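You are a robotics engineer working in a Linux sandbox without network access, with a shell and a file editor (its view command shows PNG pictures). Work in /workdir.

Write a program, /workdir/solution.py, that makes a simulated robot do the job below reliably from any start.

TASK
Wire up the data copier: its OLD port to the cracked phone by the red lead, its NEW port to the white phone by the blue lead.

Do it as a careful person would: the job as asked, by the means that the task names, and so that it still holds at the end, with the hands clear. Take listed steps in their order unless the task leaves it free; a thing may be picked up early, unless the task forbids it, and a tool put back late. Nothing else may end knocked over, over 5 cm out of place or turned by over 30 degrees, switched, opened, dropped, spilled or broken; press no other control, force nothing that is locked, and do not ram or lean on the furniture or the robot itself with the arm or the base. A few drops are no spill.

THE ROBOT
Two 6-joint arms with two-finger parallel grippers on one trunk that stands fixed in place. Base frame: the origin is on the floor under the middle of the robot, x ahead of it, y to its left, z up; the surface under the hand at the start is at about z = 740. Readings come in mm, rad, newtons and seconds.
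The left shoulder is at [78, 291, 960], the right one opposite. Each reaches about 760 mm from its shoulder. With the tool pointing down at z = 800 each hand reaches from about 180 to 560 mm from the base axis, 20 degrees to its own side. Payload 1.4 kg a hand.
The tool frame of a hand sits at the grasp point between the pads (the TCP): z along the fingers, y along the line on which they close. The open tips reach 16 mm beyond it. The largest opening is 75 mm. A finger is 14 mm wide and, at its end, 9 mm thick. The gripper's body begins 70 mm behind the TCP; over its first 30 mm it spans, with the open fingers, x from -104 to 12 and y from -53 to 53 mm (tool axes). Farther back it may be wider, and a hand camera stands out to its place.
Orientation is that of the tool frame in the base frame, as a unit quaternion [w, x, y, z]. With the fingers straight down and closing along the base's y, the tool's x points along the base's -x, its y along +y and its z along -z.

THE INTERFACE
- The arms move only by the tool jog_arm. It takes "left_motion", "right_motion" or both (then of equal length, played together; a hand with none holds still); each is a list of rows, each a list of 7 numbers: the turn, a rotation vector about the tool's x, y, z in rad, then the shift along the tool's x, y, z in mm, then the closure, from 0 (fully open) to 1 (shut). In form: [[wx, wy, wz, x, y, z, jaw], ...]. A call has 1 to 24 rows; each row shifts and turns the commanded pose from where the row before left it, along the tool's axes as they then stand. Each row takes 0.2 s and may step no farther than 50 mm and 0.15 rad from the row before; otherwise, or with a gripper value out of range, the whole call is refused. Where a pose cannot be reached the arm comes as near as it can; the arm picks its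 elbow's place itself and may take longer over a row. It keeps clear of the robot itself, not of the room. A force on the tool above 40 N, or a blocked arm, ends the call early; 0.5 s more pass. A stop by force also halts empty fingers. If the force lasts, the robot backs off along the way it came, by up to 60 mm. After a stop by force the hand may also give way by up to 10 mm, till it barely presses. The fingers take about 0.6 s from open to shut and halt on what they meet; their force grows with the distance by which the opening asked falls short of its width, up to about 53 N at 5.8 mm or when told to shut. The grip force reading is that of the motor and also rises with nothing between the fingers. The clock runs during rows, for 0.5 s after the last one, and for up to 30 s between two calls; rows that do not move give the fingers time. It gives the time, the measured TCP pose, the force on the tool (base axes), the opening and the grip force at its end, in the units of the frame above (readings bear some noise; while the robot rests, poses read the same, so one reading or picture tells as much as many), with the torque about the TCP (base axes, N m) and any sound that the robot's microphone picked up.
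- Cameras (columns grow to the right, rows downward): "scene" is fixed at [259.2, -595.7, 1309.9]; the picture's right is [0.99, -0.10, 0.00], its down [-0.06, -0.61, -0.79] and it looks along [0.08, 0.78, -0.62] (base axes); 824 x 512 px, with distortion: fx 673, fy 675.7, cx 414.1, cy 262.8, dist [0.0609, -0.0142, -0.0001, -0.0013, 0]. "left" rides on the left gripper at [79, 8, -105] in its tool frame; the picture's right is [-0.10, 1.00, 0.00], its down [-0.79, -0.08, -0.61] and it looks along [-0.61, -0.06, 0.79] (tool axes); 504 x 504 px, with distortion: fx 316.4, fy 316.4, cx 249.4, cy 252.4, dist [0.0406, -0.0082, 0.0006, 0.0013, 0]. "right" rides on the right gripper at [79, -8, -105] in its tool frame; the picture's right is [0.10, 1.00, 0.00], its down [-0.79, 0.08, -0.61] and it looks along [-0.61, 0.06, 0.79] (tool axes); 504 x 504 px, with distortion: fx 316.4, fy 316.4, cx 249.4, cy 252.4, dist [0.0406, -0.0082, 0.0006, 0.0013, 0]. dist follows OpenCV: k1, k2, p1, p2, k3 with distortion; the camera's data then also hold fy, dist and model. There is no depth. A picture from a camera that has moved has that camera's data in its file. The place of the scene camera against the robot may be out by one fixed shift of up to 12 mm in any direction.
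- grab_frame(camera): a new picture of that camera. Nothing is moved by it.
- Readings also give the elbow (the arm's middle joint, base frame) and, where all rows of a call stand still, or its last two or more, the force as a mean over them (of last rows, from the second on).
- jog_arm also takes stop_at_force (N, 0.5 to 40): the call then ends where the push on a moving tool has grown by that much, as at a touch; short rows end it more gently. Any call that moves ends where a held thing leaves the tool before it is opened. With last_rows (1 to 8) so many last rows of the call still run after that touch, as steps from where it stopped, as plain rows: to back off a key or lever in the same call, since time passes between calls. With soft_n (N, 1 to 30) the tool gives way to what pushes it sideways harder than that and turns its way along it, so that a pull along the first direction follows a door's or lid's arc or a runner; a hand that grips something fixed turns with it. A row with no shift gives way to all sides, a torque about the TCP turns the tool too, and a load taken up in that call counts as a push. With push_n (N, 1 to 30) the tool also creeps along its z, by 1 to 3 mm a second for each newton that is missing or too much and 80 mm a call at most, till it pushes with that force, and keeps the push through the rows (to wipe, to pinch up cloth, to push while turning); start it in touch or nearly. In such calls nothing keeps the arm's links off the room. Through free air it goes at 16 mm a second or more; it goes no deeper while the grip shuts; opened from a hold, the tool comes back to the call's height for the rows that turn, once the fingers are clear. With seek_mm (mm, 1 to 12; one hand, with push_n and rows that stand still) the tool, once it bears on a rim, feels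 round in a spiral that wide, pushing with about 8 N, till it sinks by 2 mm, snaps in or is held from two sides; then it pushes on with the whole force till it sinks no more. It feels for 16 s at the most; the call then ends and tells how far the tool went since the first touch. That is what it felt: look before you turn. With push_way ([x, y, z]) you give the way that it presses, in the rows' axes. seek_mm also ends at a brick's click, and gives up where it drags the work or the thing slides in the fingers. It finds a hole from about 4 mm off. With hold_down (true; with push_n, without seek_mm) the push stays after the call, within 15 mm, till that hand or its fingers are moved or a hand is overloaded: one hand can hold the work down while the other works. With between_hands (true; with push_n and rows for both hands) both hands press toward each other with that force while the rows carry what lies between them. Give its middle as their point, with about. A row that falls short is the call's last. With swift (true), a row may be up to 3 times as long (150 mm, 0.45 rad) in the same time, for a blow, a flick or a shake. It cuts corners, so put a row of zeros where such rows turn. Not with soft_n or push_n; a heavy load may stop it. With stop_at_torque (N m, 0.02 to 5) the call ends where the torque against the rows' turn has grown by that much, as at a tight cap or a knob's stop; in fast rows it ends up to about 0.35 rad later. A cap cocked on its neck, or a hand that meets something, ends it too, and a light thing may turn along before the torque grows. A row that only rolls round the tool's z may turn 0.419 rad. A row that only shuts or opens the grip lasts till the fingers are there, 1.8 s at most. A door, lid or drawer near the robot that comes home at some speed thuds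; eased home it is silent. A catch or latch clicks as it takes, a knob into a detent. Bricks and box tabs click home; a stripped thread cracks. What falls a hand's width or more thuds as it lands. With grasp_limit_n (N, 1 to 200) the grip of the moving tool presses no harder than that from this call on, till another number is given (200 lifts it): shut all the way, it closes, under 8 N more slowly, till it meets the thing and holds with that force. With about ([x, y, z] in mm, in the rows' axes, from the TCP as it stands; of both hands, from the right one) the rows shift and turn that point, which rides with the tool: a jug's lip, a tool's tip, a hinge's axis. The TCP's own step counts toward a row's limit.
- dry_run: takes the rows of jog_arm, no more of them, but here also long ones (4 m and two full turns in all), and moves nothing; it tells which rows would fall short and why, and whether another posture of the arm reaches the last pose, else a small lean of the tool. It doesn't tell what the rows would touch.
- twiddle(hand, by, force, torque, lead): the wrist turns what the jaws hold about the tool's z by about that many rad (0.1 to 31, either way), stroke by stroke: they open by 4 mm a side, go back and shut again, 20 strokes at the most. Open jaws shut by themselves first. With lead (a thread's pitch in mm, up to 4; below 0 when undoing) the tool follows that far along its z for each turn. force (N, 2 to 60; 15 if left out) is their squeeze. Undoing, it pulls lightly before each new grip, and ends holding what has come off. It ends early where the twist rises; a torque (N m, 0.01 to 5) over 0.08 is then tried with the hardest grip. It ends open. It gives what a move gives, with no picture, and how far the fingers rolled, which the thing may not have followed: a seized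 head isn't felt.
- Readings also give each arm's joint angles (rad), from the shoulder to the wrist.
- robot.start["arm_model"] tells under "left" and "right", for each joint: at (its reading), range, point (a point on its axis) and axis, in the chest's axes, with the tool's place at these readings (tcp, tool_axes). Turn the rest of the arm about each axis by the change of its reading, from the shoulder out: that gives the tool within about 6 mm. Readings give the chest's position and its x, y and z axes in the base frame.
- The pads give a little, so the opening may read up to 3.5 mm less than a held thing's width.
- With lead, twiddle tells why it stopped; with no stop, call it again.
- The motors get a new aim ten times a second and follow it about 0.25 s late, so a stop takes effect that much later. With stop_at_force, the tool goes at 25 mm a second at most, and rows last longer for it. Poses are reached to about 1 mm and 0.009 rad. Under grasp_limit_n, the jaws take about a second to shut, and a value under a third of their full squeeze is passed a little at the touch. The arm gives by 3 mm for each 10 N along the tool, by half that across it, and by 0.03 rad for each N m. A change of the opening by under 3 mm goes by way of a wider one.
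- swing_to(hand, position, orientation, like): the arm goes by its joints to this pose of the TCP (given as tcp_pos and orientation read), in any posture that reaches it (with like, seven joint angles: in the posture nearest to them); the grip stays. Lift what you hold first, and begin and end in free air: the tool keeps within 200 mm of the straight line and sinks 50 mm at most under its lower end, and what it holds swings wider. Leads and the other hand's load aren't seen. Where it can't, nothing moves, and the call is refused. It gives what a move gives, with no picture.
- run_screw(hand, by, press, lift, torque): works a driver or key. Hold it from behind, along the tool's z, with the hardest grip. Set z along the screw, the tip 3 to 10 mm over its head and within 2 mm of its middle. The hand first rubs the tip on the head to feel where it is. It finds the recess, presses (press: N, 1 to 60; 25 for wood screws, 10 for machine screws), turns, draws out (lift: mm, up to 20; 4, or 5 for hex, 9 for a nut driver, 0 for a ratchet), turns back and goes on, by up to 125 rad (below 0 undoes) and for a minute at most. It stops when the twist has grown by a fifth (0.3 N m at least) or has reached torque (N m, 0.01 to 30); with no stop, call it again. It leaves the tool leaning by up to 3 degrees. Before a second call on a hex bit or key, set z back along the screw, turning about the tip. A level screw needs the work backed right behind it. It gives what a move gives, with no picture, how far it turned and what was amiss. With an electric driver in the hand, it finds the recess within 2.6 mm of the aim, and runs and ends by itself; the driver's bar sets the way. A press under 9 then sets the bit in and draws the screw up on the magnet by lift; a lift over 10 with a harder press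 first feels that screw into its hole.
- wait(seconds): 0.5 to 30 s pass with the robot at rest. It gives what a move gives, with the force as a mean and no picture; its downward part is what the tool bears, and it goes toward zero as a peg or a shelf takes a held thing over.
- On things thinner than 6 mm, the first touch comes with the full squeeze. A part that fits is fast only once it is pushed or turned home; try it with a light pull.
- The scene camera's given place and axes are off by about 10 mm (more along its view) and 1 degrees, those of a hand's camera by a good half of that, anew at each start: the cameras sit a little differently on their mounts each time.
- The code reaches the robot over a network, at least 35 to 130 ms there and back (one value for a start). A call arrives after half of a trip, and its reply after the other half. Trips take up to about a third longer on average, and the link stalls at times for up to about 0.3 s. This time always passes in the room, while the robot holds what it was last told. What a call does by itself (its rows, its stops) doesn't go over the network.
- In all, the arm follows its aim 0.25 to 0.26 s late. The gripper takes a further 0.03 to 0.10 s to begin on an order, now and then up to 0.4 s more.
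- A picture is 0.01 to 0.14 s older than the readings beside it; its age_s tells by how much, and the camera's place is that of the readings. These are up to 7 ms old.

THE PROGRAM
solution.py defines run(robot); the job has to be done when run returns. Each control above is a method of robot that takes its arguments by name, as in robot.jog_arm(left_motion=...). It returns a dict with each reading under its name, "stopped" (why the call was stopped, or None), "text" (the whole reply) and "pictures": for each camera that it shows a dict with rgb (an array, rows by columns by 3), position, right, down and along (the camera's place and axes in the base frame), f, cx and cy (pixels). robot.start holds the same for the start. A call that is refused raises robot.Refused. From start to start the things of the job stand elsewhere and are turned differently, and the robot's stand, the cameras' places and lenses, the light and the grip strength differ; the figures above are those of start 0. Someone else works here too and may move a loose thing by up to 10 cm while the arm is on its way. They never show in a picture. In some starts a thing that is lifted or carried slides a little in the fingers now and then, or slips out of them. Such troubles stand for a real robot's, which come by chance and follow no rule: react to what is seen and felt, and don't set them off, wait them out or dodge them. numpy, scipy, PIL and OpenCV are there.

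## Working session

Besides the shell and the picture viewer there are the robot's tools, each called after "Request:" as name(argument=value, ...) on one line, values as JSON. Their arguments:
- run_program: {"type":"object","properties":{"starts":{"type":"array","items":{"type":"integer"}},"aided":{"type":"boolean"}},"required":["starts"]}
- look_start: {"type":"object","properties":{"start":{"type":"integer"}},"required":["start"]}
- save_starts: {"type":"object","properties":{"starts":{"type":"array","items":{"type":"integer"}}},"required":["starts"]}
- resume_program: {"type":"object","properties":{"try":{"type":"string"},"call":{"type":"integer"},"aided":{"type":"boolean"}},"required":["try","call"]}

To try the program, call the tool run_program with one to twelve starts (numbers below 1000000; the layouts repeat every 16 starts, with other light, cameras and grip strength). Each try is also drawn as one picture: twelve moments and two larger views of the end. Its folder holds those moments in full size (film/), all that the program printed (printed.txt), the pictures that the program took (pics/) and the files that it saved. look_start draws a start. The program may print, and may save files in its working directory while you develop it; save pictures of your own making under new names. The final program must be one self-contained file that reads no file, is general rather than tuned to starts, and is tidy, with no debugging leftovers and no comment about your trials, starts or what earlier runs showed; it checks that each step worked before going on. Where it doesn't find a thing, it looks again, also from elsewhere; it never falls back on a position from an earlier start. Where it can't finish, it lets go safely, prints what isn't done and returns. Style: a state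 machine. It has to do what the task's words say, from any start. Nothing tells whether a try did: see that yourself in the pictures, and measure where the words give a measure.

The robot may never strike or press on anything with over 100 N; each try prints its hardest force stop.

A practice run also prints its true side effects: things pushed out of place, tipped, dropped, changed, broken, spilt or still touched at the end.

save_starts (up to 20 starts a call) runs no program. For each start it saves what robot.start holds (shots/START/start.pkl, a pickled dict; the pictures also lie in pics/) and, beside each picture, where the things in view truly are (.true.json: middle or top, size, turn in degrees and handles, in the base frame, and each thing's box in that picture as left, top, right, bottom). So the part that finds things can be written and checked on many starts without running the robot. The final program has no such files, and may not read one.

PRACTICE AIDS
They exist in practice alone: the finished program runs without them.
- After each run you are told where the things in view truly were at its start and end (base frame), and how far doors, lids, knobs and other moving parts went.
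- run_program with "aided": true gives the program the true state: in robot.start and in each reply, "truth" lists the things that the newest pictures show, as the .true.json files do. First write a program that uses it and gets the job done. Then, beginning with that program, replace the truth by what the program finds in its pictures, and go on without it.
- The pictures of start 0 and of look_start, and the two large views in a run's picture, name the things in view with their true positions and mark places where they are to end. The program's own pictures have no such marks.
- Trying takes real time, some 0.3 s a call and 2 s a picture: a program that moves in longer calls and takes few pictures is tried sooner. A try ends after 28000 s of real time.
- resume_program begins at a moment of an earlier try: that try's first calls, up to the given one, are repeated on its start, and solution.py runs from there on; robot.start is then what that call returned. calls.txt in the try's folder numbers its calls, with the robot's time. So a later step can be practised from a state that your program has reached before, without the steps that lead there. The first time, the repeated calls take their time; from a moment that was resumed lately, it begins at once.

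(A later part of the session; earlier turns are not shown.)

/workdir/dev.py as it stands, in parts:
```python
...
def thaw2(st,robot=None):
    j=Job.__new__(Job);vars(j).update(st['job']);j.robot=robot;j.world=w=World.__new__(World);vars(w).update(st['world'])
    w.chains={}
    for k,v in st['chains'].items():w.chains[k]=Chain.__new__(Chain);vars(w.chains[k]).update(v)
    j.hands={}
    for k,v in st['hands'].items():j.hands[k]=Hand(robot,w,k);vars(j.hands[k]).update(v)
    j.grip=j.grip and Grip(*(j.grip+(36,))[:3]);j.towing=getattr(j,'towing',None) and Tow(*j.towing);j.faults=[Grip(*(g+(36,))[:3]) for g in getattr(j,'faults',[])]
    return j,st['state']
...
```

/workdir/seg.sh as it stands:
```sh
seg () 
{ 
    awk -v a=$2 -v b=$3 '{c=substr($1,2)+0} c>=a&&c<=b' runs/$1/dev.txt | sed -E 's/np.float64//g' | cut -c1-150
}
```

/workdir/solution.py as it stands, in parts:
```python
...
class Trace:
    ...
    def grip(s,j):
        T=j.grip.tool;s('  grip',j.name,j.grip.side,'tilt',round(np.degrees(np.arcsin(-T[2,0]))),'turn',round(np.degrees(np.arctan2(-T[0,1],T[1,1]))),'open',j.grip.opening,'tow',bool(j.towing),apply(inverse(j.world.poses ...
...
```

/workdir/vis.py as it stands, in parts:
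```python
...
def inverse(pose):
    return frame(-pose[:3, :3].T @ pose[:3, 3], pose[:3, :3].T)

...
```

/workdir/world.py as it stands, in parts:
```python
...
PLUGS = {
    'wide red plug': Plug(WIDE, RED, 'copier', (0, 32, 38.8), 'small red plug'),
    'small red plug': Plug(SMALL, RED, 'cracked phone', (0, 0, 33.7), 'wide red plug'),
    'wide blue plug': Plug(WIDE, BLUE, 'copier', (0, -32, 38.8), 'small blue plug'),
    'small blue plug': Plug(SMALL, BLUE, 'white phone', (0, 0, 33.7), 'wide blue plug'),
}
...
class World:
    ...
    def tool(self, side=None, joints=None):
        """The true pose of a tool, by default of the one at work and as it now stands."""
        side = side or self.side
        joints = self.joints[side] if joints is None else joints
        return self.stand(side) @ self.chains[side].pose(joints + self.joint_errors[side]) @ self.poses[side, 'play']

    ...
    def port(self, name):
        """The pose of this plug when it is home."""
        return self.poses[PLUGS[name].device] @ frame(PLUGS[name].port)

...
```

```bash
cd /workdir && cat > st3.py <<'EOF'
import re,sys,glob,numpy as np
for d in sorted(glob.glob('runs/02[0-9]*')):
    try: L=open(d+'/dev.txt').read().replace('np.float64','').split('\n')
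    except: continue
    last=None;grip='';n=0;first=None
    for l in L:
        if ' grip ' in l: grip=' '.join(l.split()[6:9])
        if 'STATE enter' in l: c0=int(l.split()[0][1:])
        if 'STATE seat' in l: n=int(l.split()[0][1:])-c0; first=last
        if ' tip [' in l: last=l
        if 'STATE release' in l:
            f=lambda s: re.search(r'tip (\[.*?\])',s).group(1)
            v=[float(x) for x in f(last)[1:-1].split()]
            print(d[5:],l.split()[4][0]+l.split()[5][0],grip,'n',n,'home',v[:3],'p',v[4],re.search(r'H (.*?) F',last).group(1),last.split()[-1])
EOF
python3 st3.py | sort -k2,2 -s | cut -c1-130
```

```text
020_start14 sb left tilt 28 n 8 home [9.9, -0.4, -0.8] p 0.5 [-9.4 23.5] 27.4 0.9 0.92 88
020_start9 sb right tilt 28 n 8 home [8.0, 0.1, -0.0] p 0.5 [-9.1 21.7] 28.3 0.9 0.89 90
021_start1 sb right tilt 4 n 8 home [7.9, 0.3, -1.1] p 0.3 [-10.6  15. ] 3.9 0.88 0.81 90
021_start12 sb right tilt 15 n 12 home [8.2, 0.2, 0.2] p 0.4 [-10.   17.4] 15.3 0.84 0.92 88
021_start3 sb right tilt 8 n 8 home [7.8, 0.1, -0.3] p 0.5 [-9.4 14.8] 7.5 0.88 0.67 89
021_start7 sb right tilt 15 n 16 home [8.1, 0.1, -0.3] p 0.4 [-10.6  17.7] 14.9 0.89 0.77 90
022_start0 sb right tilt 4 n 14 home [8.5, 0.4, 0.5] p 0.4 [-12.2  12.4] -5.5 0.84 0.92 83
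022_start12 sb left tilt 22 n 28 home [7.4, -0.0, 1.1] p -1.4 [-12.   17.6] 17.1 0.85 0.9 90
022_start13 sb right tilt 8 n 12 home [8.2, 0.4, 0.6] p 0.6 [-12.6  14. ] 2.1 0.88 0.92 84
023_start13 sb right tilt 15 n 8 home [8.1, 0.1, 0.1] p 0.6 [-11.7  15.6] 9.9 0.89 0.75 87
023_start2 sb right tilt 8 n 16 home [7.4, 0.0, 0.5] p 0.5 [-10.9  14.7] 7.6 0.87 0.93 90
023_start4 sb right tilt 8 n 16 home [7.5, -0.1, 0.4] p 0.2 [-10.8  15. ] 8.1 0.85 0.92 90
024_start15 sb right tilt 8 n 18 home [7.8, 0.1, -0.3] p 0.3 [-10.4  15. ] 7.4 0.87 0.93 90
024_start4 sb right tilt 8 n 24 home [7.3, -0.1, -0.8] p 0.1 [-10.1  15.1] 7.9 0.87 0.82 92
024_start5 sb right tilt 15 n 12 home [7.3, -0.1, -1.1] p 0.7 [-10.2  16.8] 15.2 0.83 0.78 92
024_start6 sb right tilt 8 n 18 home [7.1, 0.0, 0.7] p 0.2 [-9.9 14. ] 7.8 0.86 0.86 90
025_start13 sb right tilt 4 n 22 home [7.3, 0.1, -0.3] p 0.6 [-10.3  13.8] 4.2 0.89 0.82 90
025_start6 sb right tilt 4 n 40 home [6.9, -0.2, -0.1] p 0.7 [-11.2  13.2] 3.9 0.86 0.81 91
025_start8 sb right tilt 8 n 14 home [7.6, 0.2, -0.1] p 0.4 [-11.3  14.5] 7.6 0.89 0.82 90
026_start5 sb right tilt 15 n 38 home [5.8, -0.0, -0.8] p 0.4 [-12.8  16.6] 15.0 0.85 0.74 95
026_start6 sb right tilt 4 n 36 home [6.0, 0.2, -0.2] p 0.0 [-10.6  12.3] 3.8 0.85 0.79 95
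026_start8 sb right tilt 4 n 26 home [7.3, 0.2, -0.2] p 0.2 [-9.9 14.2] 4.1 0.88 0.72 90
020_start14 sr left tilt 34 n 24 home [6.6, 0.2, 0.7] p -0.3 [-7.7 21.6] 33.8 0.84 0.89 90
020_start9 sr left tilt 40 n 16 home [6.1, 0.1, 1.1] p 0.6 [-6.5 23. ] 41.2 0.86 0.91 88
021_start1 sr left tilt 46 n 8 home [8.9, 0.0, 0.3] p 0.1 [-6.1 25.5] 46.0 0.82 0.9 89
021_start12 sr left tilt 28 n 24 home [6.4, 0.3, 0.1] p 0.5 [-7.2 20.6] 28.4 0.84 0.73 91
021_start13 sr left tilt 40 n 6 home [7.7, 0.1, 0.7] p 0.4 [-6.  23.9] 40.4 0.82 0.92 88
021_start3 sr left tilt 34 n 8 home [7.6, -0.0, 0.3] p 0.0 [-7.3 21.9] 34.0 0.85 0.87 89
021_start7 sr left tilt 46 n 8 home [7.3, 0.1, 0.5] p -0.0 [-5.2 25.8] 45.7 0.81 0.86 90
022_start0 sr left tilt 28 n 12 home [7.4, 0.1, 0.3] p 0.3 [-9.  21.2] 28.0 0.78 0.86 89
022_start12 sr left tilt 28 n 12 home [6.9, 0.2, 0.6] p 0.1 [-7.9 20. ] 28.7 0.85 0.9 90
022_start13 sr left tilt 28 n 12 home [7.2, 0.1, 0.9] p 0.2 [-7.9 20.7] 28.7 0.78 0.92 88
022_start2 sr left tilt 28 n 20 home [6.7, 0.1, 1.4] p -2.4 [-7.  22.5] 25.1 0.8 0.91 90
023_start13 sr left tilt 28 n 12 home [7.1, 0.2, 0.9] p 0.7 [-9.9 21.7] 27.8 0.8 0.9 87
023_start2 sr left tilt 28 n 12 home [7.3, 0.0, 0.1] p 0.7 [-10.2  21.6] 27.9 0.79 0.86 89
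023_start4 sr left tilt 28 n 8 home [8.1, 0.0, 0.3] p 0.3 [-8.6 21.7] 27.7 0.8 0.9 88
023_start6 sr left tilt 28 n 20 home [7.2, 0.0, 0.5] p -0.0 [-6.1 19.9] 28.0 0.83 0.92 90
024_start15 sr left tilt 28 n 20 home [6.4, 0.1, 1.4] p -0.0 [-7.6 19.6] 24.2 0.84 0.92 88
024_start4 sr left tilt 28 n 28 home [7.3, 0.1, 1.0] p 0.3 [-6.4 20.3] 28.7 0.82 0.91 87
024_start5 sr left tilt 28 n 16 home [6.9, 0.2, 0.6] p 0.8 [-8.9 20.6] 27.6 0.78 0.9 89
024_start6 sr left tilt 28 n 16 home [7.4, 0.1, 0.5] p -0.0 [-9.  20.5] 28.0 0.81 0.91 89
024_start8 sr left tilt 46 n 8 home [7.1, 0.1, 0.7] p 0.3 [-8.6 25.6] 42.9 0.83 0.91 88
025_start13 sr left tilt 28 n 28 home [6.6, 0.2, 0.2] p 0.0 [-8.2 21.1] 28.2 0.8 0.73 91
025_start6 sr left tilt 28 n 20 home [7.2, 0.0, 0.5] p 0.3 [-9.2 21. ] 28.0 0.81 0.91 89
025_start8 sr left tilt 28 n 8 home [8.7, -0.1, 0.2] p -0.0 [-10.1  22.6] 28.0 0.8 0.91 88
026_start5 sr left tilt 28 n 8 home [7.6, 0.1, -0.1] p 0.5 [-8.3 20.8] 28.0 0.79 0.89 89
026_start6 sr right tilt 28 n 12 home [7.7, 0.0, 0.2] p 0.3 [-9.  20.9] 27.9 0.84 0.91 90
026_start8 sr left tilt 34 n 20 home [7.4, -0.1, 0.3] p 0.4 [-7.2 21.7] 33.8 0.86 0.92 90
020_start14 wb left tilt 34 n 6 home [9.9, 0.1, 0.5] p -0.2 [-16.6  28.7] 34.1 0.9 0.86 88
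020_start9 wb left tilt 34 n 4 home [10.6, -0.2, -0.2] p 0.5 [-22.3  33.3] 33.5 0.89 0.83 90
021_start1 wb left tilt 34 n 8 home [10.1, 0.1, 0.5] p 0.5 [-16.9  29. ] 33.8 0.9 0.85 87
021_start13 wb left tilt 34 n 6 home [10.6, -0.0, 0.5] p 0.5 [-11.2  30.1] 35.3 0.87 0.82 86
021_start3 wb left tilt 34 n 4 home [9.9, -0.1, 0.6] p -0.1 [-16.6  28.8] 33.9 0.92 0.86 88
021_start7 wb right tilt 34 n 4 home [10.5, -0.0, 0.2] p 0.1 [-17.7  29.2] 34.4 0.92 0.88 90
022_start0 wb left tilt 34 n 4 home [9.3, 0.0, 0.6] p 0.4 [-15.7  28.1] 34.8 0.9 0.86 88
022_start0 wb left tilt 34 n 8 home [11.8, -0.2, -0.5] p 0.4 [-17.2  28.6] 34.2 0.89 0.83 90
022_start12 wb left tilt 34 n 6 home [10.0, 0.1, -0.0] p 0.7 [-14.7  27.5] 34.6 0.92 0.87 91
022_start13 wb right tilt 34 n 8 home [10.2, -0.1, 0.0] p 0.1 [-14.9  30. ] 34.3 0.94 0.88 90
022_start2 wb left tilt 34 n 6 home [10.1, 0.0, 0.5] p 0.3 [-16.6  28.3] 34.2 0.9 0.86 88
023_start13 wb left tilt 34 n 4 home [10.5, 0.1, 0.3] p 0.4 [-14.8  27.7] 34.3 0.87 0.86 88
023_start2 wb left tilt 40 n 6 home [10.9, -0.1, 0.2] p 0.3 [-15.5  30.9] 40.3 0.91 0.9 88
023_start6 wb left tilt 34 n 4 home [9.9, 0.3, 0.5] p 0.4 [-15.9  28.2] 34.1 0.9 0.87 88
024_start15 wb left tilt 46 n 8 home [13.3, -0.1, 0.4] p 0.4 [-13.6  34.7] 47.0 0.9 0.9 87
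024_start4 wb left tilt 34 n 10 home [9.1, -0.1, 0.2] p 0.9 [-16.3  27.8] 34.2 0.91 0.85 90
024_start5 wb right tilt 28 n 4 home [9.3, -0.2, -0.2] p 0.8 [-16.3  25. ] 33.7 0.93 0.88 93
025_start13 wb left tilt 34 n 24 home [6.1, 0.4, 0.9] p -0.2 [-17.6  25.8] 34.4 0.86 0.81 93
026_start5 wb right tilt 40 n 28 home [6.1, -0.5, 0.6] p -0.3 [-16.5  28.3] 40.5 0.92 0.72 94
026_start6 wb left tilt 40 n 10 home [10.6, 0.1, 0.4] p 0.5 [-14.9  30.9] 40.7 0.89 0.91 88
026_start8 wb left tilt 34 n 10 home [9.7, -0.1, 0.2] p 0.2 [-18.1  27.8] 33.5 0.9 0.86 90
020_start14 wr left tilt 34 n 4 home [10.5, -0.0, 0.3] p 0.4 [-15.7  28.5] 34.3 0.93 0.88 88
020_start9 wr left tilt 34 n 6 home [9.8, -0.1, 0.6] p 0.6 [-15.4  28. ] 34.6 0.91 0.81 88
021_start1 wr left tilt 34 n 6 home [9.2, 0.3, 0.6] p 0.3 [-17.3  28.4] 34.3 0.94 0.81 88
021_start1 wr left tilt 34 n 8 home [11.0, 0.0, 0.4] p -0.1 [-15.8  28.3] 42.5 0.92 0.89 89
021_start12 wr left tilt 34 n 4 home [9.4, 0.4, 0.5] p 0.7 [-16.6  28.4] 34.1 0.93 0.84 88
021_start13 wr left tilt 34 n 6 home [10.0, 0.1, 0.5] p 0.7 [-15.6  28.2] 35.2 0.92 0.87 88
021_start13 wr left tilt 34 n 6 home [10.2, -0.0, 0.1] p 0.6 [-16.2  27.5] 32.9 0.9 0.87 89
021_start3 wr left tilt 34 n 6 home [9.0, 0.2, 0.6] p 0.7 [-16.3  28.2] 34.4 0.94 0.84 88
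021_start7 wr right tilt 34 n 6 home [12.6, -0.0, -0.3] p 0.3 [-18.6  31.2] 34.4 0.95 0.88 89
022_start0 wr left tilt 34 n 8 home [10.8, 0.1, 0.4] p 0.2 [-16.7  30.2] 34.3 0.93 0.84 86
022_start12 wr left tilt 34 n 6 home [10.1, 0.2, 0.1] p 0.2 [-15.9  28.8] 34.4 0.94 0.84 90
022_start13 wr left tilt 34 n 8 home [8.7, 0.2, 0.8] p 0.2 [-15.9  27.9] 35.3 0.91 0.84 89
022_start2 wr left tilt 34 n 4 home [10.3, -0.2, 0.1] p 0.7 [-17.4  28.9] 34.4 0.93 0.84 88
023_start13 wr left tilt 34 n 4 home [9.8, 0.4, 0.4] p 0.8 [-16.1  28.1] 34.4 0.92 0.87 88
023_start2 wr left tilt 34 n 4 home [10.8, 0.1, 0.1] p 0.5 [-17.2  29. ] 34.3 0.93 0.84 88
023_start4 wr left tilt 34 n 4 home [9.7, 0.2, 0.3] p 0.4 [-14.8  28.1] 34.4 0.93 0.86 88
023_start6 wr left tilt 34 n 8 home [10.5, 0.2, -0.1] p 0.6 [-16.2  28.3] 34.3 0.93 0.86 89
024_start15 wr left tilt 34 n 10 home [8.2, 0.3, 1.3] p 0.5 [-15.2  27.4] 35.0 0.92 0.8 87
024_start4 wr left tilt 34 n 4 home [10.3, 0.3, 0.0] p 0.7 [-15.7  28.6] 34.5 0.93 0.85 88
024_start5 wr left tilt 34 n 4 home [9.6, 0.1, 0.4] p 0.3 [-16.   28.1] 34.9 0.94 0.85 88
024_start6 wr left tilt 34 n 10 home [10.3, 0.2, -0.2] p 0.6 [-16.4  28.4] 34.6 0.93 0.85 90
024_start8 wr left tilt 34 n 10 home [10.4, -0.2, 0.5] p 0.5 [-16.7  29. ] 34.0 0.93 0.82 87
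024_start8 wr left tilt 34 n 6 home [11.9, -0.2, -0.2] p 0.7 [-16.9  28.9] 34.4 0.93 0.85 87
025_start13 wr left tilt 34 n 6 home [10.4, 0.2, 0.2] p 0.8 [-16.   28.9] 34.3 0.91 0.88 88
025_start6 wr left tilt 34 n 8 home [11.1, -0.0, -0.0] p 0.4 [-15.  28.] 34.9 0.94 0.88 88
025_start8 wr left tilt 34 n 8 home [9.9, -0.1, -0.1] p 0.2 [-15.3  27.9] 34.4 0.93 0.88 92
026_start5 wr left tilt 34 n 4 home [9.6, -0.0, 0.4] p 0.8 [-15.4  27.9] 34.5 0.93 0.86 88
026_start6 wr left tilt 34 n 8 home [10.3, -0.0, 0.2] p 0.7 [-16.8  28.9] 33.8 0.93 0.85 88
026_start8 wr left tilt 34 n 14 home [10.0, 0.1, 0.0] p 0.2 [-16.6  28.4] 34.1 0.93 0.86 91
```

```bash
cd /workdir && cat > st4.py <<'EOF'
import re,sys,glob,numpy as np
pat=sys.argv[1];kind=sys.argv[2]
for d in sorted(glob.glob('runs/'+pat+'*')):
    try: L=open(d+'/dev.txt').read().replace('np.float64','').split('\n')
    except: continue
    on=False;out=[];last=None
    for l in L:
        if ' grip ' in l: grip=' '.join(l.split()[6:9])
        if ' tip [' in l:
            v=[float(x) for x in re.search(r'tip \[(.*?)\]',l).group(1).split()];last='%.1f,%.1f,%.1f'%tuple(v[:3])+(('/'+l.split()[-1]) if abs(int(l.split()[-1])-90)>2 else '') if l.split()[-1].isdigit() else '%.1f,%.1f,%.1f'%tuple(v[:3])
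            if on: out.append(last)
        if on and ' rock ' in l: out.append('R'+l.split()[3])
        if on and 'snap' in l: out.append('SNAP')
        if 'STATE enter' in l and kind in l: on=True;out=[last+' |']
        if on and ('STATE release' in l or 'SETBACK' in l):
            print(d[5:],l.split()[5][0] if 'release' in l else 'FAIL',grip,':',' '.join(out));on=False
EOF
python3 st4.py "02[4-6]" small
```

```text
024_start15 r left tilt 28 : -3.9,0.2,-0.1 | 0.9,-0.2,1.3 R7 2.1,-0.2,1.4 2.2,-0.2,1.3 R7 2.2,-0.2,1.4 2.4,-0.2,1.3 R7 3.0,-0.1,1.4 3.0,-0.1,1.3 R10 3.4,-0.0,1.4 3.4,0.0,1.4 SNAP R10 6.4,0.2,1.5 R12 6.4,0.1,1.4
024_start15 b right tilt 8 : -4.6,-1.1,-1.6 | 1.3,2.5,0.5 1.2,2.3,0.1 1.3,1.6,0.1 1.6,1.1,0.2 R7 2.4,0.8,0.2 2.5,0.8,0.1 R7 3.1,0.6,0.2 3.1,0.6,0.2 R10 3.9,0.3,0.1 SNAP R12 7.7,0.2,-0.0 R14 7.8,0.1,-0.3
024_start4 r left tilt 28 : -2.2,2.3,1.1 | 0.6,3.0,2.2 0.6,3.0,-0.0 0.7,2.8,-0.5 0.6,2.1,-1.3 0.5,-3.1,-2.6 0.6,-3.0,-2.5 0.5,-3.0,-1.2 0.5,-2.9,1.2 0.4,-2.4,2.2 0.6,-2.2,2.2 1.7,-0.7,1.1 R7 2.9,-0.4,1.3 3.0,-0.4,1.2 R10 3.9,-0.2,1.1 SNAP R12 7.3,0.1,1.0 R14 7.3,0.1,1.0/87
024_start4 b right tilt 8 : -5.9,-0.9,-1.0 | 1.2,1.1,0.4/93 R7 1.9,0.9,0.3 2.1,0.9,0.3 R7 2.0,0.9,0.4 2.2,0.8,0.3 R7 2.4,0.7,0.3/93 2.5,0.7,0.3 R7 2.6,0.6,0.3 2.7,0.6,0.2 R10 3.3,0.5,0.2/93 3.3,0.4,0.1/93 R10 3.7,0.2,0.1/93 SNAP R12 6.9,0.1,-0.6/93 R14 7.3,-0.1,-0.8
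024_start5 r left tilt 28 : -4.8,0.4,-1.8 | 1.2,0.4,0.6 R7 2.5,0.5,0.5 2.5,0.5,0.5 R7 2.6,0.5,0.5 2.6,0.5,0.5 R10 3.4,0.5,0.6 3.4,0.4,0.5 R10 3.5,0.4,0.6 SNAP R12 6.7,0.3,0.8 R14 6.9,0.2,0.6
024_start5 b right tilt 15 : -4.2,-1.1,0.1 | 1.1,0.4,0.1/93 R7 2.8,0.5,0.2/93 2.8,0.5,0.2/93 R10 3.4,0.3,0.2/93 3.4,0.3,0.1/93 R10 3.8,0.3,-1.0/93 SNAP R12 7.2,0.1,-1.1/93 R14 7.3,-0.1,-1.1
024_start6 r left tilt 28 : -3.6,-2.1,-3.5 | 1.1,-1.8,-1.2 0.9,-1.7,-0.5 1.3,-1.2,0.6 R7 2.5,-0.8,0.6 2.6,-0.8,0.5 R10 3.4,-0.5,0.5 3.5,-0.5,0.5 R10 3.8,-0.4,0.4 SNAP R12 7.4,0.1,0.6 R14 7.4,0.1,0.5
024_start6 FAIL right tilt 0 : -7.2,-0.4,-0.1 | 2.1,1.0,1.5 2.1,1.0,1.8/84 2.2,1.0,1.7/83 2.1,1.0,1.9/83 2.2,1.1,1.9/83 2.1,1.1,1.9/82 2.1,1.1,2.0/82 2.1,1.1,2.0/81 2.1,1.2,2.2/81 -2.5,3.6,5.9/79 -5.1,6.0,6.6/78
024_start6 b right tilt 8 : -5.8,1.4,-0.7 | 0.4,4.0,-0.2 0.7,2.6,0.3 0.7,1.8,0.2 1.4,0.6,0.8 R7 1.9,0.2,0.9 2.1,0.1,0.7 R7 3.0,0.0,0.7 3.0,0.0,0.6 R10 4.1,-0.1,0.5 SNAP R12 7.3,-0.0,0.7 R14 7.1,0.0,0.7
024_start8 r left tilt 46 : -2.5,-0.2,0.4 | 1.0,0.1,1.0 R7 3.2,0.1,0.9 3.2,0.2,1.0 R10 3.6,0.3,0.9 SNAP R12 6.9,0.2,0.9 R14 7.1,0.1,0.7
025_start13 r left tilt 28 : -5.2,-1.6,-3.9 | 0.7,-0.6,0.2 R7 2.0,-0.5,0.4 2.1,-0.5,0.3 R7 2.1,-0.4,0.3 2.1,-0.4,0.3 R7 2.5,-0.4,0.3 2.6,-0.3,0.1 R10 2.9,-0.1,0.3 2.9,-0.1,0.3 R10 3.2,-0.1,0.3 3.4,-0.1,0.3 R10 3.4,-0.0,0.5 3.4,-0.0,0.4 SNAP R10 6.3,0.2,0.3 R12 6.6,0.2,0.2
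025_start13 b right tilt 4 : -2.4,2.1,-0.4 | 0.7,2.7,-0.4 1.0,1.4,0.9 R7 1.9,0.9,0.7 2.0,0.9,0.8 R7 2.3,0.8,0.7 2.3,0.7,0.7 R7 2.6,0.6,0.8 2.7,0.6,0.7 R10 3.5,0.4,0.6 3.5,0.4,0.4 R10 3.9,0.2,0.3 SNAP R12 7.3,0.2,0.1 R14 7.3,0.1,-0.3
025_start6 r left tilt 28 : -1.0,-0.5,0.8 | 1.1,-0.8,0.6 R7 2.2,-0.6,0.5 2.3,-0.7,0.6 R7 2.4,-0.6,0.6 2.5,-0.6,0.5 R7 3.0,-0.6,0.5 3.0,-0.6,0.5 R10 3.2,-0.5,0.6 3.4,-0.5,0.5 R10 3.8,-0.2,0.5 SNAP R12 7.1,-0.0,0.7 R14 7.2,0.0,0.5
025_start6 b right tilt 4 : -5.6,-2.0,-1.2 | 0.4,-0.6,-1.3 R7 1.7,-0.1,-0.7/93 1.6,-0.1,-0.6/93 R7 2.1,-0.1,-0.6/93 2.2,-0.1,-0.6/93 R7 2.5,-0.1,-0.7/93 2.4,-0.1,-0.5/93 R7 2.5,-0.1,-0.6/93 2.5,-0.1,-0.6/93 R10 2.9,-0.2,-0.4/93 2.9,-0.1,-0.5/93 R10 3.1,-0.2,-0.5/93 3.0,-0.2,-0.3/93 R10 3.1,-0.2,0.2/93 3.1,-0.2,0.3/93 R10 3.3,-0.3,0.3 3.3,-0.2,0.2 R10 3.4,-0.2,0.3/93 3.5,-0.2,0.3/93 R10 3.6,-0.2,0.4 SNAP R12 6.9,-0.1,-0.1 R14 6.9,-0.2,-0.1
025_start8 r left tilt 28 : -4.7,-0.4,-0.4 | 1.8,0.6,3.1 1.9,0.6,2.9 2.8,0.2,0.3 R10 5.0,0.2,0.4 SNAP R12 8.7,-0.0,0.2 R14 8.7,-0.1,0.2
025_start8 b right tilt 8 : -5.4,-1.3,-1.0 | 0.5,3.8,0.0 0.4,3.5,0.2 0.5,2.6,0.1 1.3,0.9,0.7 R7 2.9,0.5,0.6 3.0,0.5,0.5 R10 4.4,0.5,0.0 SNAP R12 7.4,0.3,0.1 R14 7.6,0.2,-0.1
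026_start5 r left tilt 28 : -7.0,-0.7,-3.4 | 1.5,1.4,0.2 R7 2.8,0.9,0.0 2.9,0.9,0.1 R10 3.7,0.7,0.2 SNAP R12 7.6,0.1,0.1 R14 7.6,0.1,-0.1
026_start5 FAIL right tilt 15 : -3.6,-0.4,-0.1 | -0.8,-1.6,-1.0 -0.8,-1.8,-0.3 -0.8,-1.6,-0.1 -0.6,0.5,1.7 -0.6,0.7,1.6 -0.6,0.7,1.6 -0.5,0.7,1.3/93 R7 1.5,0.8,-1.9/98 1.5,0.9,-1.9/97 1.5,0.8,-1.7/97 1.5,0.8,-1.7/97 1.3,0.8,-1.5/97 0.8,0.5,2.0 0.9,0.5,1.7 1.0,0.5,1.7 0.9,0.4,1.7 0.9,0.5,1.5
026_start5 b right tilt 15 : -5.5,-2.2,-1.6 | -0.8,-0.2,-1.6/93 -0.7,-0.2,1.1/95 R7 0.4,-0.3,0.9/95 0.2,-0.3,0.9/95 R7 1.0,-0.2,0.8/95 1.1,-0.2,-0.6/95 R7 1.1,-0.3,0.7/95 1.1,-0.2,0.7/95 R7 1.4,-0.2,0.7/95 1.4,-0.2,0.7/95 R7 1.6,-0.1,0.7/95 1.6,-0.1,0.6/95 R7 1.9,-0.1,0.6/96 2.0,-0.0,0.5/96 R7 2.1,0.0,0.4/96 2.4,0.1,-1.0/96 R7 2.7,0.1,-1.0/96 2.7,0.2,-1.0/96 R10 4.0,0.1,-0.9/97 SNAP R12 5.6,0.0,-0.6/96 R14 5.8,-0.0,-0.8/95
026_start6 FAIL left tilt 28 : -5.1,-2.0,0.3 | -2.1,-1.9,0.7 -2.2,-1.7,0.6 -1.4,-0.6,0.8/93 R7 -0.4,-0.1,1.5/93 -0.4,-0.1,1.5/93 -0.3,-0.2,1.5/93 -0.3,-0.1,1.4/93
026_start6 FAIL left tilt 28 : -3.5,-1.1,-2.1/93 | -1.6,-1.0,-1.4/93 -2.0,-0.8,-0.8/93 R7 -0.7,-0.6,-1.3/96 -0.9,-0.5,-1.2/96 R7 -0.3,-0.5,-1.2/96 -0.4,-0.5,-1.1/96 R7 -0.2,-0.4,-1.1/96 -0.2,-0.4,-1.1/96 R7 0.0,-0.4,-1.1/96 0.0,-0.3,-1.1/96 R7 0.1,-0.3,-1.1/96
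026_start6 FAIL left tilt 28 : -4.9,-0.8,-2.0/96 | -1.2,-0.6,-1.4/96 R7 0.3,-0.5,-1.1/96 0.3,-0.5,-1.1/96 R7 0.4,-0.4,-1.1/96 0.3,-0.4,-1.0/96 R7 0.6,-0.2,-1.0/96 0.5,-0.2,-0.9/96 R7 0.7,-0.1,-1.0/96 0.6,-0.1,-0.9/96 R7 0.9,0.1,-0.9/96 0.8,0.0,-0.9/96 R7 0.9,0.1,-0.9/96 0.9,0.1,-0.9/96 R7 1.0,0.1,-0.8/96
026_start6 r right tilt 28 : -4.0,-1.4,-1.4 | 1.6,-0.1,0.0 R7 2.8,-0.1,0.0 2.7,-0.1,0.0 R10 3.4,-0.0,0.2 3.5,0.0,0.3 R10 4.0,0.0,0.5 SNAP R12 7.6,0.1,0.4 R14 7.7,0.0,0.2
026_start6 b right tilt 4 : -4.6,-1.3,-0.3 | -0.5,0.2,-0.5 R7 -0.5,0.2,-0.0 -0.3,0.2,-0.0 R7 -0.4,0.3,-0.4 -0.4,0.3,-0.1 R7 0.9,0.5,1.5/95 1.0,0.4,1.2/95 R7 2.1,0.3,1.4/94 2.1,0.3,1.2/94 R7 2.3,0.2,0.8/94 2.2,0.3,1.1/94 R7 2.4,0.2,0.3/94 2.4,0.3,0.4/94 R7 2.7,0.3,0.2/95 2.6,0.3,0.3/95 R10 2.9,0.3,-0.2/95 3.0,0.3,-0.4/95 SNAP R10 5.7,0.3,-0.2/96 R12 6.0,0.2,-0.2/95
026_start8 r left tilt 34 : -5.8,0.1,-1.3 | 1.6,1.0,-0.2 R7 2.2,0.8,0.2 2.4,0.7,0.1 R7 2.4,0.7,0.1 2.5,0.7,-0.0 R10 3.4,0.5,0.5 3.4,0.5,0.4 R10 3.4,0.3,0.4 3.5,0.4,0.4 R10 3.9,0.3,0.3 SNAP R12 7.3,-0.1,0.5 R14 7.4,-0.1,0.3
026_start8 b right tilt 4 : -2.9,1.5,0.9/94 | 0.5,2.0,-1.3/93 0.9,1.3,-0.6/93 R7 1.7,0.8,-0.9/93 1.8,0.8,-0.8/93 R7 2.2,0.6,-0.7/94 2.3,0.5,-0.7/94 R7 2.7,0.3,-0.7/94 2.7,0.2,-0.3/94 R10 3.2,0.0,0.3 3.4,-0.0,0.2 R10 3.5,-0.1,0.4 3.6,-0.1,0.4 R10 3.9,-0.2,0.4 SNAP R12 7.2,0.3,-0.1 R14 7.3,0.2,-0.2
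```

```bash
cd /workdir && diff old/v5/sight.py sight.py; diff old/v5/world.py world.py; cat t37.py t39.py; ls runs/025_start6 runs/026_start6
```

```text
6c6
< SLID = spread((6, 1.5, 6), (0.7, 12, 0.7))
---
> SLID = spread((6, 1.5, 6), 0.7)
203c203
<     if score < 0.8:
---
>     if score < 0.7:
205c205
<         if other > max(0.75, score + 0.15):
---
>         if other > max(0.7, score + 0.2):
# held-plug fits on logged pictures: in-hand against slid fits
from off import *
import sys,re,os
out=[]
for d in sorted(sum([glob.glob(f'runs/{a}*') for a in sys.argv[1:]],[])):
    L=pickle.load(open(d+'/log.pkl','rb'));S=pickle.load(open(d+'/states.pkl','rb'));cs=sorted(S)
    for a,b in zip(cs,cs[1:]):
        if S[a]['state'] not in('carry','enter','seat'):continue
        j,st=thaw2(S[a]);w=j.world
        if st=='carry':hold0=j.hold
        for i in range(a+1,b+1):
            n,r=L[i]
            if n=='jog_arm':w.follow('left' if 'left_motion' in r['args'] else 'right',r)
            if n=='grab_frame':
                register(w,Picture(r['pictures'][w.side]))
                t=[x for x in r.get('truth',[]) if x['name']==j.name]
                out.append(dict(run=d[5:],call=i,state=st,name=j.name,hold=hold0,world=w.copy(),shot=r['pictures'][w.side],tilt=t[0].get('tilt') if t else None))
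for o in out:
    w=o['world'];o['world']={k:v for k,v in vars(w).items() if k!='chains'};o['chains']={k:vars(c) for k,c in w.chains.items()}
pickle.dump(out,open('tmp/held.pkl','wb'));print(len(out))
from t38 import *
ims=[]
for a in sys.argv[1:]:
    run,n,k=a.split(':');o=[o for o in D if o['run'].endswith('start'+run) and o['name'][0]+o['name'].split()[1][0]==n][int(k)]
    w=W(o);p=Picture(o['shot']);s,t=best_guess(w,p,o['name'],[o['hold']],IN_HAND,0,(4,3,2,2))
    c=p.project(apply(inverse(t.camera())@t.pose(o['name']),[(-8,0,0)]))[0].astype(int)
    im=draw(p,3)[3*(c[1]-55):3*(c[1]+55),3*(c[0]-55):3*(c[0]+55)].copy();cv2.putText(im,f"{a} {o['state']} {s:.2f}",(4,14),0,.5,(0,255,255));ims.append(im)
while len(ims)%4:ims.append(0*ims[0])
cv2.imwrite('tmp/a.png',np.vstack([np.hstack(ims[i:i+4]) for i in range(0,len(ims),4)]))
runs/025_start6:
calls.txt
dev.txt
film
film.png
log.pkl
pics
printed.txt
solution.py
states.pkl

runs/026_start6:
calls.txt
dev.txt
film
film.png
log.pkl
pics
printed.txt
solution.py
states.pkl
```

```bash
cd /workdir && export OMP_NUM_THREADS=1 OPENBLAS_NUM_THREADS=1 && cat off.py && cat > st5.py <<'EOF'
from off import *
import sys
for d in sorted(sum([glob.glob(f'runs/{a}*') for a in sys.argv[1:]],[])):
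    S=pickle.load(open(d+'/states.pkl','rb'));cs=sorted(S);h0=None
    for c in cs:
        st=S[c]['state']
        if st=='carry' :
            j,_=thaw2(S[c]);h0=j.hold;nom=inverse(j.grip.tool)
        if st=='release':
            j,_=thaw2(S[c]);w=j.world;H=w.poses[j.name];k=PLUGS[j.name].kind
            true=inverse(w.tool())@w.port(j.name)
            m=w.poses[w.side,'mount']
            ray=H[:3,3]-m[:3,3];ray/=np.linalg.norm(ray);up=np.array([ray[2],0,-ray[0]])
            f=lambda P:np.array([(P[:3,3]-true[:3,3])@ray,(P[:3,3]-true[:3,3])@up])
            print(d[5:],j.name[0]+j.name.split()[1][0],w.side[0],'true',true[[0,2],3],'nominal',f(nom),'hold',f(h0),'fit',f(H),'mount',m[:3,3])
EOF
python3 st5.py 023 024 025 026 | sort -k2,2 -s
```

```text
import glob,sys
from solution import *
def replay(run,right_first=True):
    """Yields (picture index, world, picture) with the camera registered, for a logged run."""
    L=pickle.load(open(glob.glob(f'/workdir/runs/{run}*')[0]+'/log.pkl','rb'));st=L[0][1];w=World(st);k=0
    for s in SIDES[::-1]:
        w.side=s;p=Picture(st['pictures'][s]);sight_hand(w,p)
        if right_first:
            register(w,p);sight_devices(w,p);yield 0,w,p
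    for n,r in L[1:]:
        if n=='jog_arm':w.follow('left' if 'left_motion' in r['args'] else 'right',r)
        if n=='grab_frame':
            k+=1;s=r['args']['camera']
            if s=='scene':continue
            w.side=s;p=Picture(r['pictures'][s]);register(w,p)
            if not all(d in w.poses for d in DEVICES):sight_devices(w,p)
            yield k,w,p
def draw(p,sc=1):
    im=p.rgb[:,:,::-1].clip(0,255).astype(np.uint8).copy();im=cv2.resize(im,None,fx=sc,fy=sc)
    pts,e,sure=trace.last
    for (u,v),a,b in zip(pts['pixel'],e,sure):cv2.circle(im,(int(sc*(u+.5)),int(sc*(v+.5))),1,(0,255,0) if abs(a)<1 and b>.3 else (0,0,255),-1)
    return im
LY=pickle.load(open('tmp/layouts2.pkl','rb'))
def at(run,call):
    """World (from the last state snapshot, following the joints and registering) and picture at this grab_frame call."""
    d=f'/workdir/runs/{run}';L=pickle.load(open(d+'/log.pkl','rb'));S=pickle.load(open(d+'/states.pkl','rb'))
    c0=max(c for c in S if c<call);j,_=thaw2(S[c0]);w=j.world
    for i in range(c0+1,call+1):
        n,r=L[i]
        if n=='jog_arm':w.follow('left' if 'left_motion' in r['args'] else 'right',r)
        if n=='grab_frame':
            w.side=r['args']['camera'];p=Picture(r['pictures'][w.side])
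            if i<call:register(w,p)
    return j,w,p
023_start13 sb r true [-11.6  15.7] nominal [0.7 2.4] hold [ 0.2 -0.1] fit [ 0.  -0.2] mount [  77.3  -13.2 -101.3]
023_start2 sb r true [-11.4  15.4] nominal [-0.   0.3] hold [-0.4  0.9] fit [-0.8  0. ] mount [ 75.3  -6.6 -99.5]
023_start4 sb r true [-11.2  15.4] nominal [0.1 0.1] hold [-0.3 -0.5] fit [-0.6  0.1] mount [  83.3  -12.  -109.9]
024_start15 sb r true [-10.7  14.8] nominal [0.6 0.6] hold [0.5 0.4] fit [0.  0.3] mount [  79.2   -9.3 -102. ]
024_start4 sb r true [-10.9  14.4] nominal [0.8 1. ] hold [-0.1  0.7] fit [0.1 1.1] mount [  82.8  -11.  -110.3]
024_start5 sb r true [-11.1  16. ] nominal [0.8 1.6] hold [-0.1  2.1] fit [0.1 1.2] mount [  78.    -4.3 -109.6]
024_start6 sb r true [-10.6  14.8] nominal [ 0.9 -0. ] hold [-0.7  0.6] fit [-1.1  0.1] mount [ 77.9   1.8 -99.2]
025_start13 sb r true [-11.   13.6] nominal [0.5 0.8] hold [-0.6  0.3] fit [-0.3  0.7] mount [  77.2  -13.  -101.3]
025_start6 sb r true [-12.3  13.3] nominal [-0.4  2. ] hold [-1.3  2.3] fit [-0.7  0.8] mount [ 77.8   1.6 -99.3]
025_start8 sb r true [-11.7  14.6] nominal [0.3 1.5] hold [-0.2  0.5] fit [-0.3  0.3] mount [  80.2  -11.9 -103.6]
026_start5 sb r true [-15.1  16.5] nominal [-1.7  4.4] hold [-1.6  3.2] fit [-1.2  2. ] mount [  78.2   -4.2 -109.5]
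026_start6 sb r true [-12.6  12.3] nominal [-0.3  3.3] hold [-1.7  1. ] fit [-1.2  1.6] mount [ 77.9   2.4 -99.2]
026_start8 sb r true [-10.5  14.2] nominal [0.1 0.5] hold [-0.7  0.1] fit [-0.3  0.6] mount [  80.3  -11.9 -103.6]
023_start13 sr l true [-10.3  23. ] nominal [-1.7 -0.5] hold [-0.8 -0.4] fit [-1.3 -0.5] mount [ 80.6   6.4 -94.8]
023_start2 sr l true [-10.7  22.1] nominal [-1.3  0.4] hold [-0.4  0.7] fit [-0.7  0.2] mount [  79.4   11.5 -107.2]
023_start4 sr l true [-8.4 21.9] nominal [ 0.1 -1.4] hold [ 0.4 -1.3] fit [-0.1 -0.3] mount [  74.5   10.  -109.3]
023_start6 sr l true [-6.5 20.8] nominal [ 2.2 -2.2] hold [-0.2 -0.6] fit [-1.  -0.1] mount [ 77.    6.7 -98.3]
024_start15 sr l true [-8.5 21.5] nominal [ 0.5 -1. ] hold [-0.4  0.8] fit [-2.1 -0.4] mount [  82.7    5.  -102.8]
024_start4 sr l true [-6.6 21.5] nominal [ 1.5 -2.7] hold [-1.  -0.5] fit [-1.1 -0.5] mount [  74.4    9.9 -109.3]
024_start5 sr l true [-9.6 21.7] nominal [-0.3 -0.3] hold [-0.8 -1. ] fit [-1.3  0. ] mount [  73.4    9.  -108.6]
024_start6 sr l true [-9.3 21.3] nominal [ 0.3 -0.3] hold [-0.1 -0.4] fit [-0.8 -0.2] mount [ 76.9   6.7 -98.3]
024_start8 sr l true [-8.8 26.8] nominal [-3.7  1.2] hold [-1.2 -0.5] fit [-1.1 -0.5] mount [ 71.4   6.7 -97. ]
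025_start13 sr l true [-9.3 21.9] nominal [-0.3 -0.6] hold [-0.9  0.4] fit [-1.4  0.3] mount [ 80.7   6.3 -94.7]
025_start6 sr l true [-9.7 22. ] nominal [-0.5 -0.3] hold [-0.4 -0.2] fit [-1.  -0.2] mount [ 76.9   6.6 -98.3]
025_start8 sr l true [-9.4 22.5] nominal [-0.8 -0.9] hold [ 0.7 -0.9] fit [ 0.5 -0.5] mount [ 71.4   6.7 -97. ]
026_start5 sr l true [-8.6 21. ] nominal [ 0.8 -0.7] hold [0.  0.7] fit [-0.3  0.2] mount [  73.4    8.9 -108.5]
026_start6 sr r true [-9.1 21.2] nominal [ 0.4 -0.4] hold [ 0.3 -0.1] fit [-0.4 -0.1] mount [ 77.7   1.7 -99.3]
026_start8 sr l true [-7.5 22.4] nominal [ 1.  -0.7] hold [ 0.1 -0.3] fit [-0.7 -0.1] mount [ 71.5   6.6 -97. ]
023_start13 wb l true [-14.3  27.7] nominal [ 2.  -2.2] hold [ 0.3 -0.7] fit [ 0.3 -0.5] mount [ 80.7   6.3 -94.8]
023_start2 wb l true [-14.6  30.6] nominal [ 0.2 -1.1] hold [ 0.5 -0.6] fit [ 0.8 -0.5] mount [  79.8   10.5 -107.2]
023_start6 wb l true [-15.7  28.8] nominal [ 0.2 -1.8] hold [-0.6 -1.2] fit [-0.3 -0.5] mount [ 77.2   6.5 -98.2]
024_start15 wb l true [-10.9  32.6] nominal [ 1.1 -2.6] hold [ 2.9 -1.9] fit [ 3.2 -0.9] mount [  82.8    4.5 -102.9]
024_start4 wb l true [-16.9  28.6] nominal [-0.3 -0.7] hold [-1.2  0.9] fit [-1. -0.] mount [  74.6    9.7 -109.4]
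024_start5 wb r true [-16.9  25.4] nominal [ 1.2 -1.4] hold [ 0.5 -1.2] fit [-0.7  0.3] mount [  78.1   -4.  -109.6]
025_start13 wb l true [-20.3  28.7] nominal [-4.   2.3] hold [-4.4  3.2] fit [-4.   0.3] mount [ 80.7   6.2 -94.8]
026_start5 wb r true [-19.2  31.3] nominal [-3.8  2.5] hold [-4.2  3.4] fit [-4.   0.5] mount [  78.2   -4.1 -109.5]
026_start6 wb l true [-14.1  30.8] nominal [ 0.2 -1.6] hold [ 0.1 -0.6] fit [ 0.5 -0.6] mount [ 77.1   6.5 -98.3]
026_start8 wb l true [-18.2  28.2] nominal [-0.7  0.7] hold [-0.3 -0.9] fit [-0.4 -0.1] mount [ 71.6   6.9 -97. ]
023_start13 wr l true [-16.   28.7] nominal [ 0.2 -1.5] hold [-0.5 -0.3] fit [-0.3 -0.4] mount [ 80.6   6.2 -94.8]
023_start2 wr l true [-16.5  28.7] nominal [-0.2 -1.1] hold [ 0.4 -1.5] fit [ 0.6 -0.5] mount [  79.4   11.3 -107.2]
023_start4 wr l true [-14.8  28.6] nominal [ 0.7 -2.4] hold [-0.3 -0.5] fit [-0.5 -0.2] mount [  74.3   10.  -109.3]
023_start6 wr l true [-15.7  28. ] nominal [ 0.9 -1.3] hold [ 0.5 -1.4] fit [ 0.5 -0.2] mount [ 76.9   6.7 -98.4]
024_start15 wr l true [-15.9  29.6] nominal [-0.5 -2.1] hold [-2.8 -1. ] fit [-2.2 -0.7] mount [  82.6    5.1 -102.9]
024_start4 wr l true [-15.4  28.6] nominal [ 0.5 -2. ] hold [ 0.3 -0.2] fit [ 0.2 -0.3] mount [  74.3   10.  -109.4]
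024_start5 wr l true [-16.   28.7] nominal [ 0.  -1.5] hold [-0.7 -0.3] fit [-0.5 -0.3] mount [  73.3    9.1 -108.6]
024_start6 wr l true [-16.2  28.2] nominal [ 0.5 -1. ] hold [0.3 0.4] fit [ 0.3 -0. ] mount [ 76.9   6.7 -98.4]
024_start8 wr l true [-16.   29.3] nominal [-0.4 -1.8] hold [-0.5 -1. ] fit [ 0.1 -0.7] mount [ 71.4   6.6 -97. ]
024_start8 wr l true [-15.3  27.8] nominal [ 1.2 -1.5] hold [ 1.7 -2.4] fit [ 1.8 -0.6] mount [ 71.4   6.6 -97. ]
025_start13 wr l true [-15.4  29. ] nominal [ 0.3 -2.1] hold [ 0.1 -0.8] fit [ 0.3 -0.5] mount [ 80.6   6.2 -94.7]
025_start6 wr l true [-14.   27.5] nominal [ 2.3 -2.3] hold [ 1.1 -1.6] fit [ 1.  -0.4] mount [ 76.9   6.7 -98.4]
025_start8 wr l true [-15.5  27.9] nominal [ 1.1 -1.5] hold [-0.3 -0.1] fit [-0.1  0.1] mount [ 71.4   6.6 -97. ]
026_start5 wr l true [-15.4  28.6] nominal [ 0.5 -1.9] hold [-0.7 -0.4] fit [-0.6 -0.3] mount [  73.3    8.9 -108.6]
026_start6 wr l true [-16.4  29. ] nominal [-0.4 -1.3] hold [ 0.2 -0.6] fit [ 0.1 -0.4] mount [ 76.9   6.6 -98.4]
026_start8 wr l true [-16.6  28.5] nominal [-0.  -0.9] hold [0.  0.8] fit [-0.  -0.1] mount [ 71.4   6.7 -97. ]
```

```bash
cd /workdir && . seg.sh; seg 026_start5 228 256 | grep -v patch; seg 026_start5 116 138 | grep -v patch
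```

```text
c230 p107   home small blue plug 0.89 [-1.1  0.   0.1  0.  -0.9 -0.7]
c230 p107 STATE choose small blue plug
c230 p107 STATE locate wide blue plug
c231 p107 travel right (1, (20.8)) err [-1.   1.4 -2.9 -0.6  0.4  0.1]
c232 p108     wide blue plug [339.1 -57.2 744.6] [-25.8   0.4  -1.3] (340.0, -55.0, 744.0, -26.0, 90)
c232 p108   grip wide blue plug right tilt 40 turn 15 open 36 tow False [ -87.    7.   -1. -185.]
c232 p108 STATE grasp wide blue plug
c233 p108 travel right (3, (0.8)) err [-1.3  1.  -1.8 -0.4 -0.   0.1]
c234 p109   miss [-1.2  0.3 57.6] (6, 383, 0.96) 0.91
c234 p109     wide blue plug [339.4 -57.2 744.6] [-25.1   0.6  -0.1] (340.0, -55.0, 744.0, -26.0, 90)
c236 p110   miss [-0.9  0.5 30.6] (6, 368, 0.96) 0.9
c236 p110     wide blue plug [339.6 -57.3 744.7] [-25.4   0.6  -0.4] (340.0, -55.0, 744.0, -26.0, 90)
c238 p111   miss [-0.6 -1.8 10.3] (6, 309, 0.95) 0.91
c238 p111     wide blue plug [339.4 -57.3 744.7] [-25.4   0.7  -0.4] (340.0, -55.0, 744.0, -26.0, 90)
c240 p112   miss [-0.7 -1.4  0.5] (6, 232, 0.98) 0.92
c240 p112     wide blue plug [339.8 -57.3 744.6] [-25.2   0.4  -0.3] (340.0, -55.0, 744.0, -26.0, 90)
c241 p112   width 15.2
c243 p113    tip [-82.8  55.3  -3.4   0.5   0.2  34.5] H [-15.8  28.8] 40.5 0.97 0.74 F [ 0.  0. -1.] 92
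c243 p113 STATE tow wide blue plug
c243 p113 STATE carry wide blue plug
c244 p113 travel right (1, (1.1)) err [-0.3 -0.5 -1.  -0.4  0.2  0.2]
c245 p114    tip [-11.    0.3  18.4   0.2   0.2   0.1] H [-15.8  28.6] 40.5 0.93 0.74 F [-2.  3. -1.] 91
c247 p115    tip [-8.1 -0.   7.4  0.5  0.2  0. ] H [-15.8  28.7] 40.5 0.92 0.75 F [-1. -0.  0.] 91
c249 p116    tip [-5.4 -1.7 -0.8 -0.2  0.1 -0. ] H [-15.7  28.6] 40.5 0.92 0.63 F [ 0. -4.  1.] 91
c251 p117    tip [-4.3 -0.  -0.4 -0.   0.2 -0.1] H [-15.8  28.7] 40.5 0.92 0.69 F [-1. -1.  0.] 91
c251 p117 STATE enter wide blue plug
c253 p118    tip [-1.6  0.6  0.6 -0.2 -0.3  0.3] H [-15.9  28.6] 40.5 0.91 0.7 F [-4.  1.  0.] 92
c254 p118   rock 7 1 [0. 0. 0.]
c255 p119   slid [ 0.8 -0.6  2.4 -0.   0.1  0. ]
c255 p119    tip [ 0.7 -0.6  0.8 -0.  -0.6  0.1] H [-16.1  28.5] 40.5 0.92 0.62 F [-4. -1.  0.] 93
c116 p51 travel right (1, (5.3)) err [ 0.4  1.6 -1.  -0.2  0.2 -0.2]
c117 p52   miss [ 0.9  1.9 56.6] (6, 396, 0.94) 0.91
c117 p52     small blue plug [ 262.8 -146.9  743.6] [-37.3  -2.1  -2.9] (263.0, -144.0, 744.0, -38.0, 90)
c119 p53   miss [-0.2  0.8 30.4] (6, 210, 0.93) 0.91
c119 p53     small blue plug [ 262.6 -147.1  743.4] [-37.1  -2.8  -2.4] (263.0, -144.0, 744.0, -38.0, 90)
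c121 p54   miss [-1.1  0.9 11.7] (6, 82, 0.88) 0.92
c121 p54     small blue plug [ 262.5 -146.9  743.3] [-37.   -3.2  -1.7] (263.0, -144.0, 744.0, -38.0, 90)
c123 p55   miss [-0.9 -0.1 -0.7] (6, 41, 0.88) 0.91
c123 p55     small blue plug [ 262.6 -147.2  743.3] [-37.3  -3.2  -1.3] (263.0, -144.0, 744.0, -38.0, 90)
c124 p55   width 11.5
c126 p56    tip [-68.5  67.    0.3  -0.4   0.1  -6.9] H [-13.1  16.1] 14.9 0.94 0.78 F [-1. -0. -1.] 90
c126 p56 STATE tow small blue plug
c126 p56   tow to [  74.2 -299.5   75.  -110.2  -19.8    4.5]
c127 p56 travel right (1, (2.0)) err [ 0.2  1.8 -1.4 -0.5  0.   0.2]
c128 p57    tip [  75.7 -120.7   43.2    0.1    0.1  -60.2] H [-13.1  16. ] 14.9 0.87 0.79 F [0. 0. 0.] 89
c128 p57 STATE carry small blue plug
c129 p57 travel right (2, (2.0)) err [-0.9  0.1  0.3  0.1 -0.2  0. ]
c130 p58    tip [-7.  -0.3 18.2  0.3 -0.1 -0.2] H [-13.2  16. ] 14.9 0.92 0.85 F [ 1. -0. -0.] 90
c132 p59    tip [-8.   0.7  7.7  0.2 -0.1 -0. ] H [-13.2  15.9] 14.9 0.9 0.86 F [1. 0. 0.] 90
c134 p60    tip [-7.6  1.6  0.8  0.1  0.  -0. ] H [-13.1  15.9] 14.9 0.91 0.86 F [-1.  0.  0.] 90
c136 p61    tip [-3.6 -0.4 -0.1  0.  -0.  -0.1] H [-13.2  16. ] 15.0 0.88 0.85 F [-1.  1.  0.] 90
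c136 p61 STATE enter small blue plug
c138 p62    tip [-0.8 -1.6 -1.  -0.  -0.1  0.3] H [-13.2  16.1] 14.9 0.89 0.8 F [-4. -1.  1.] 90
```

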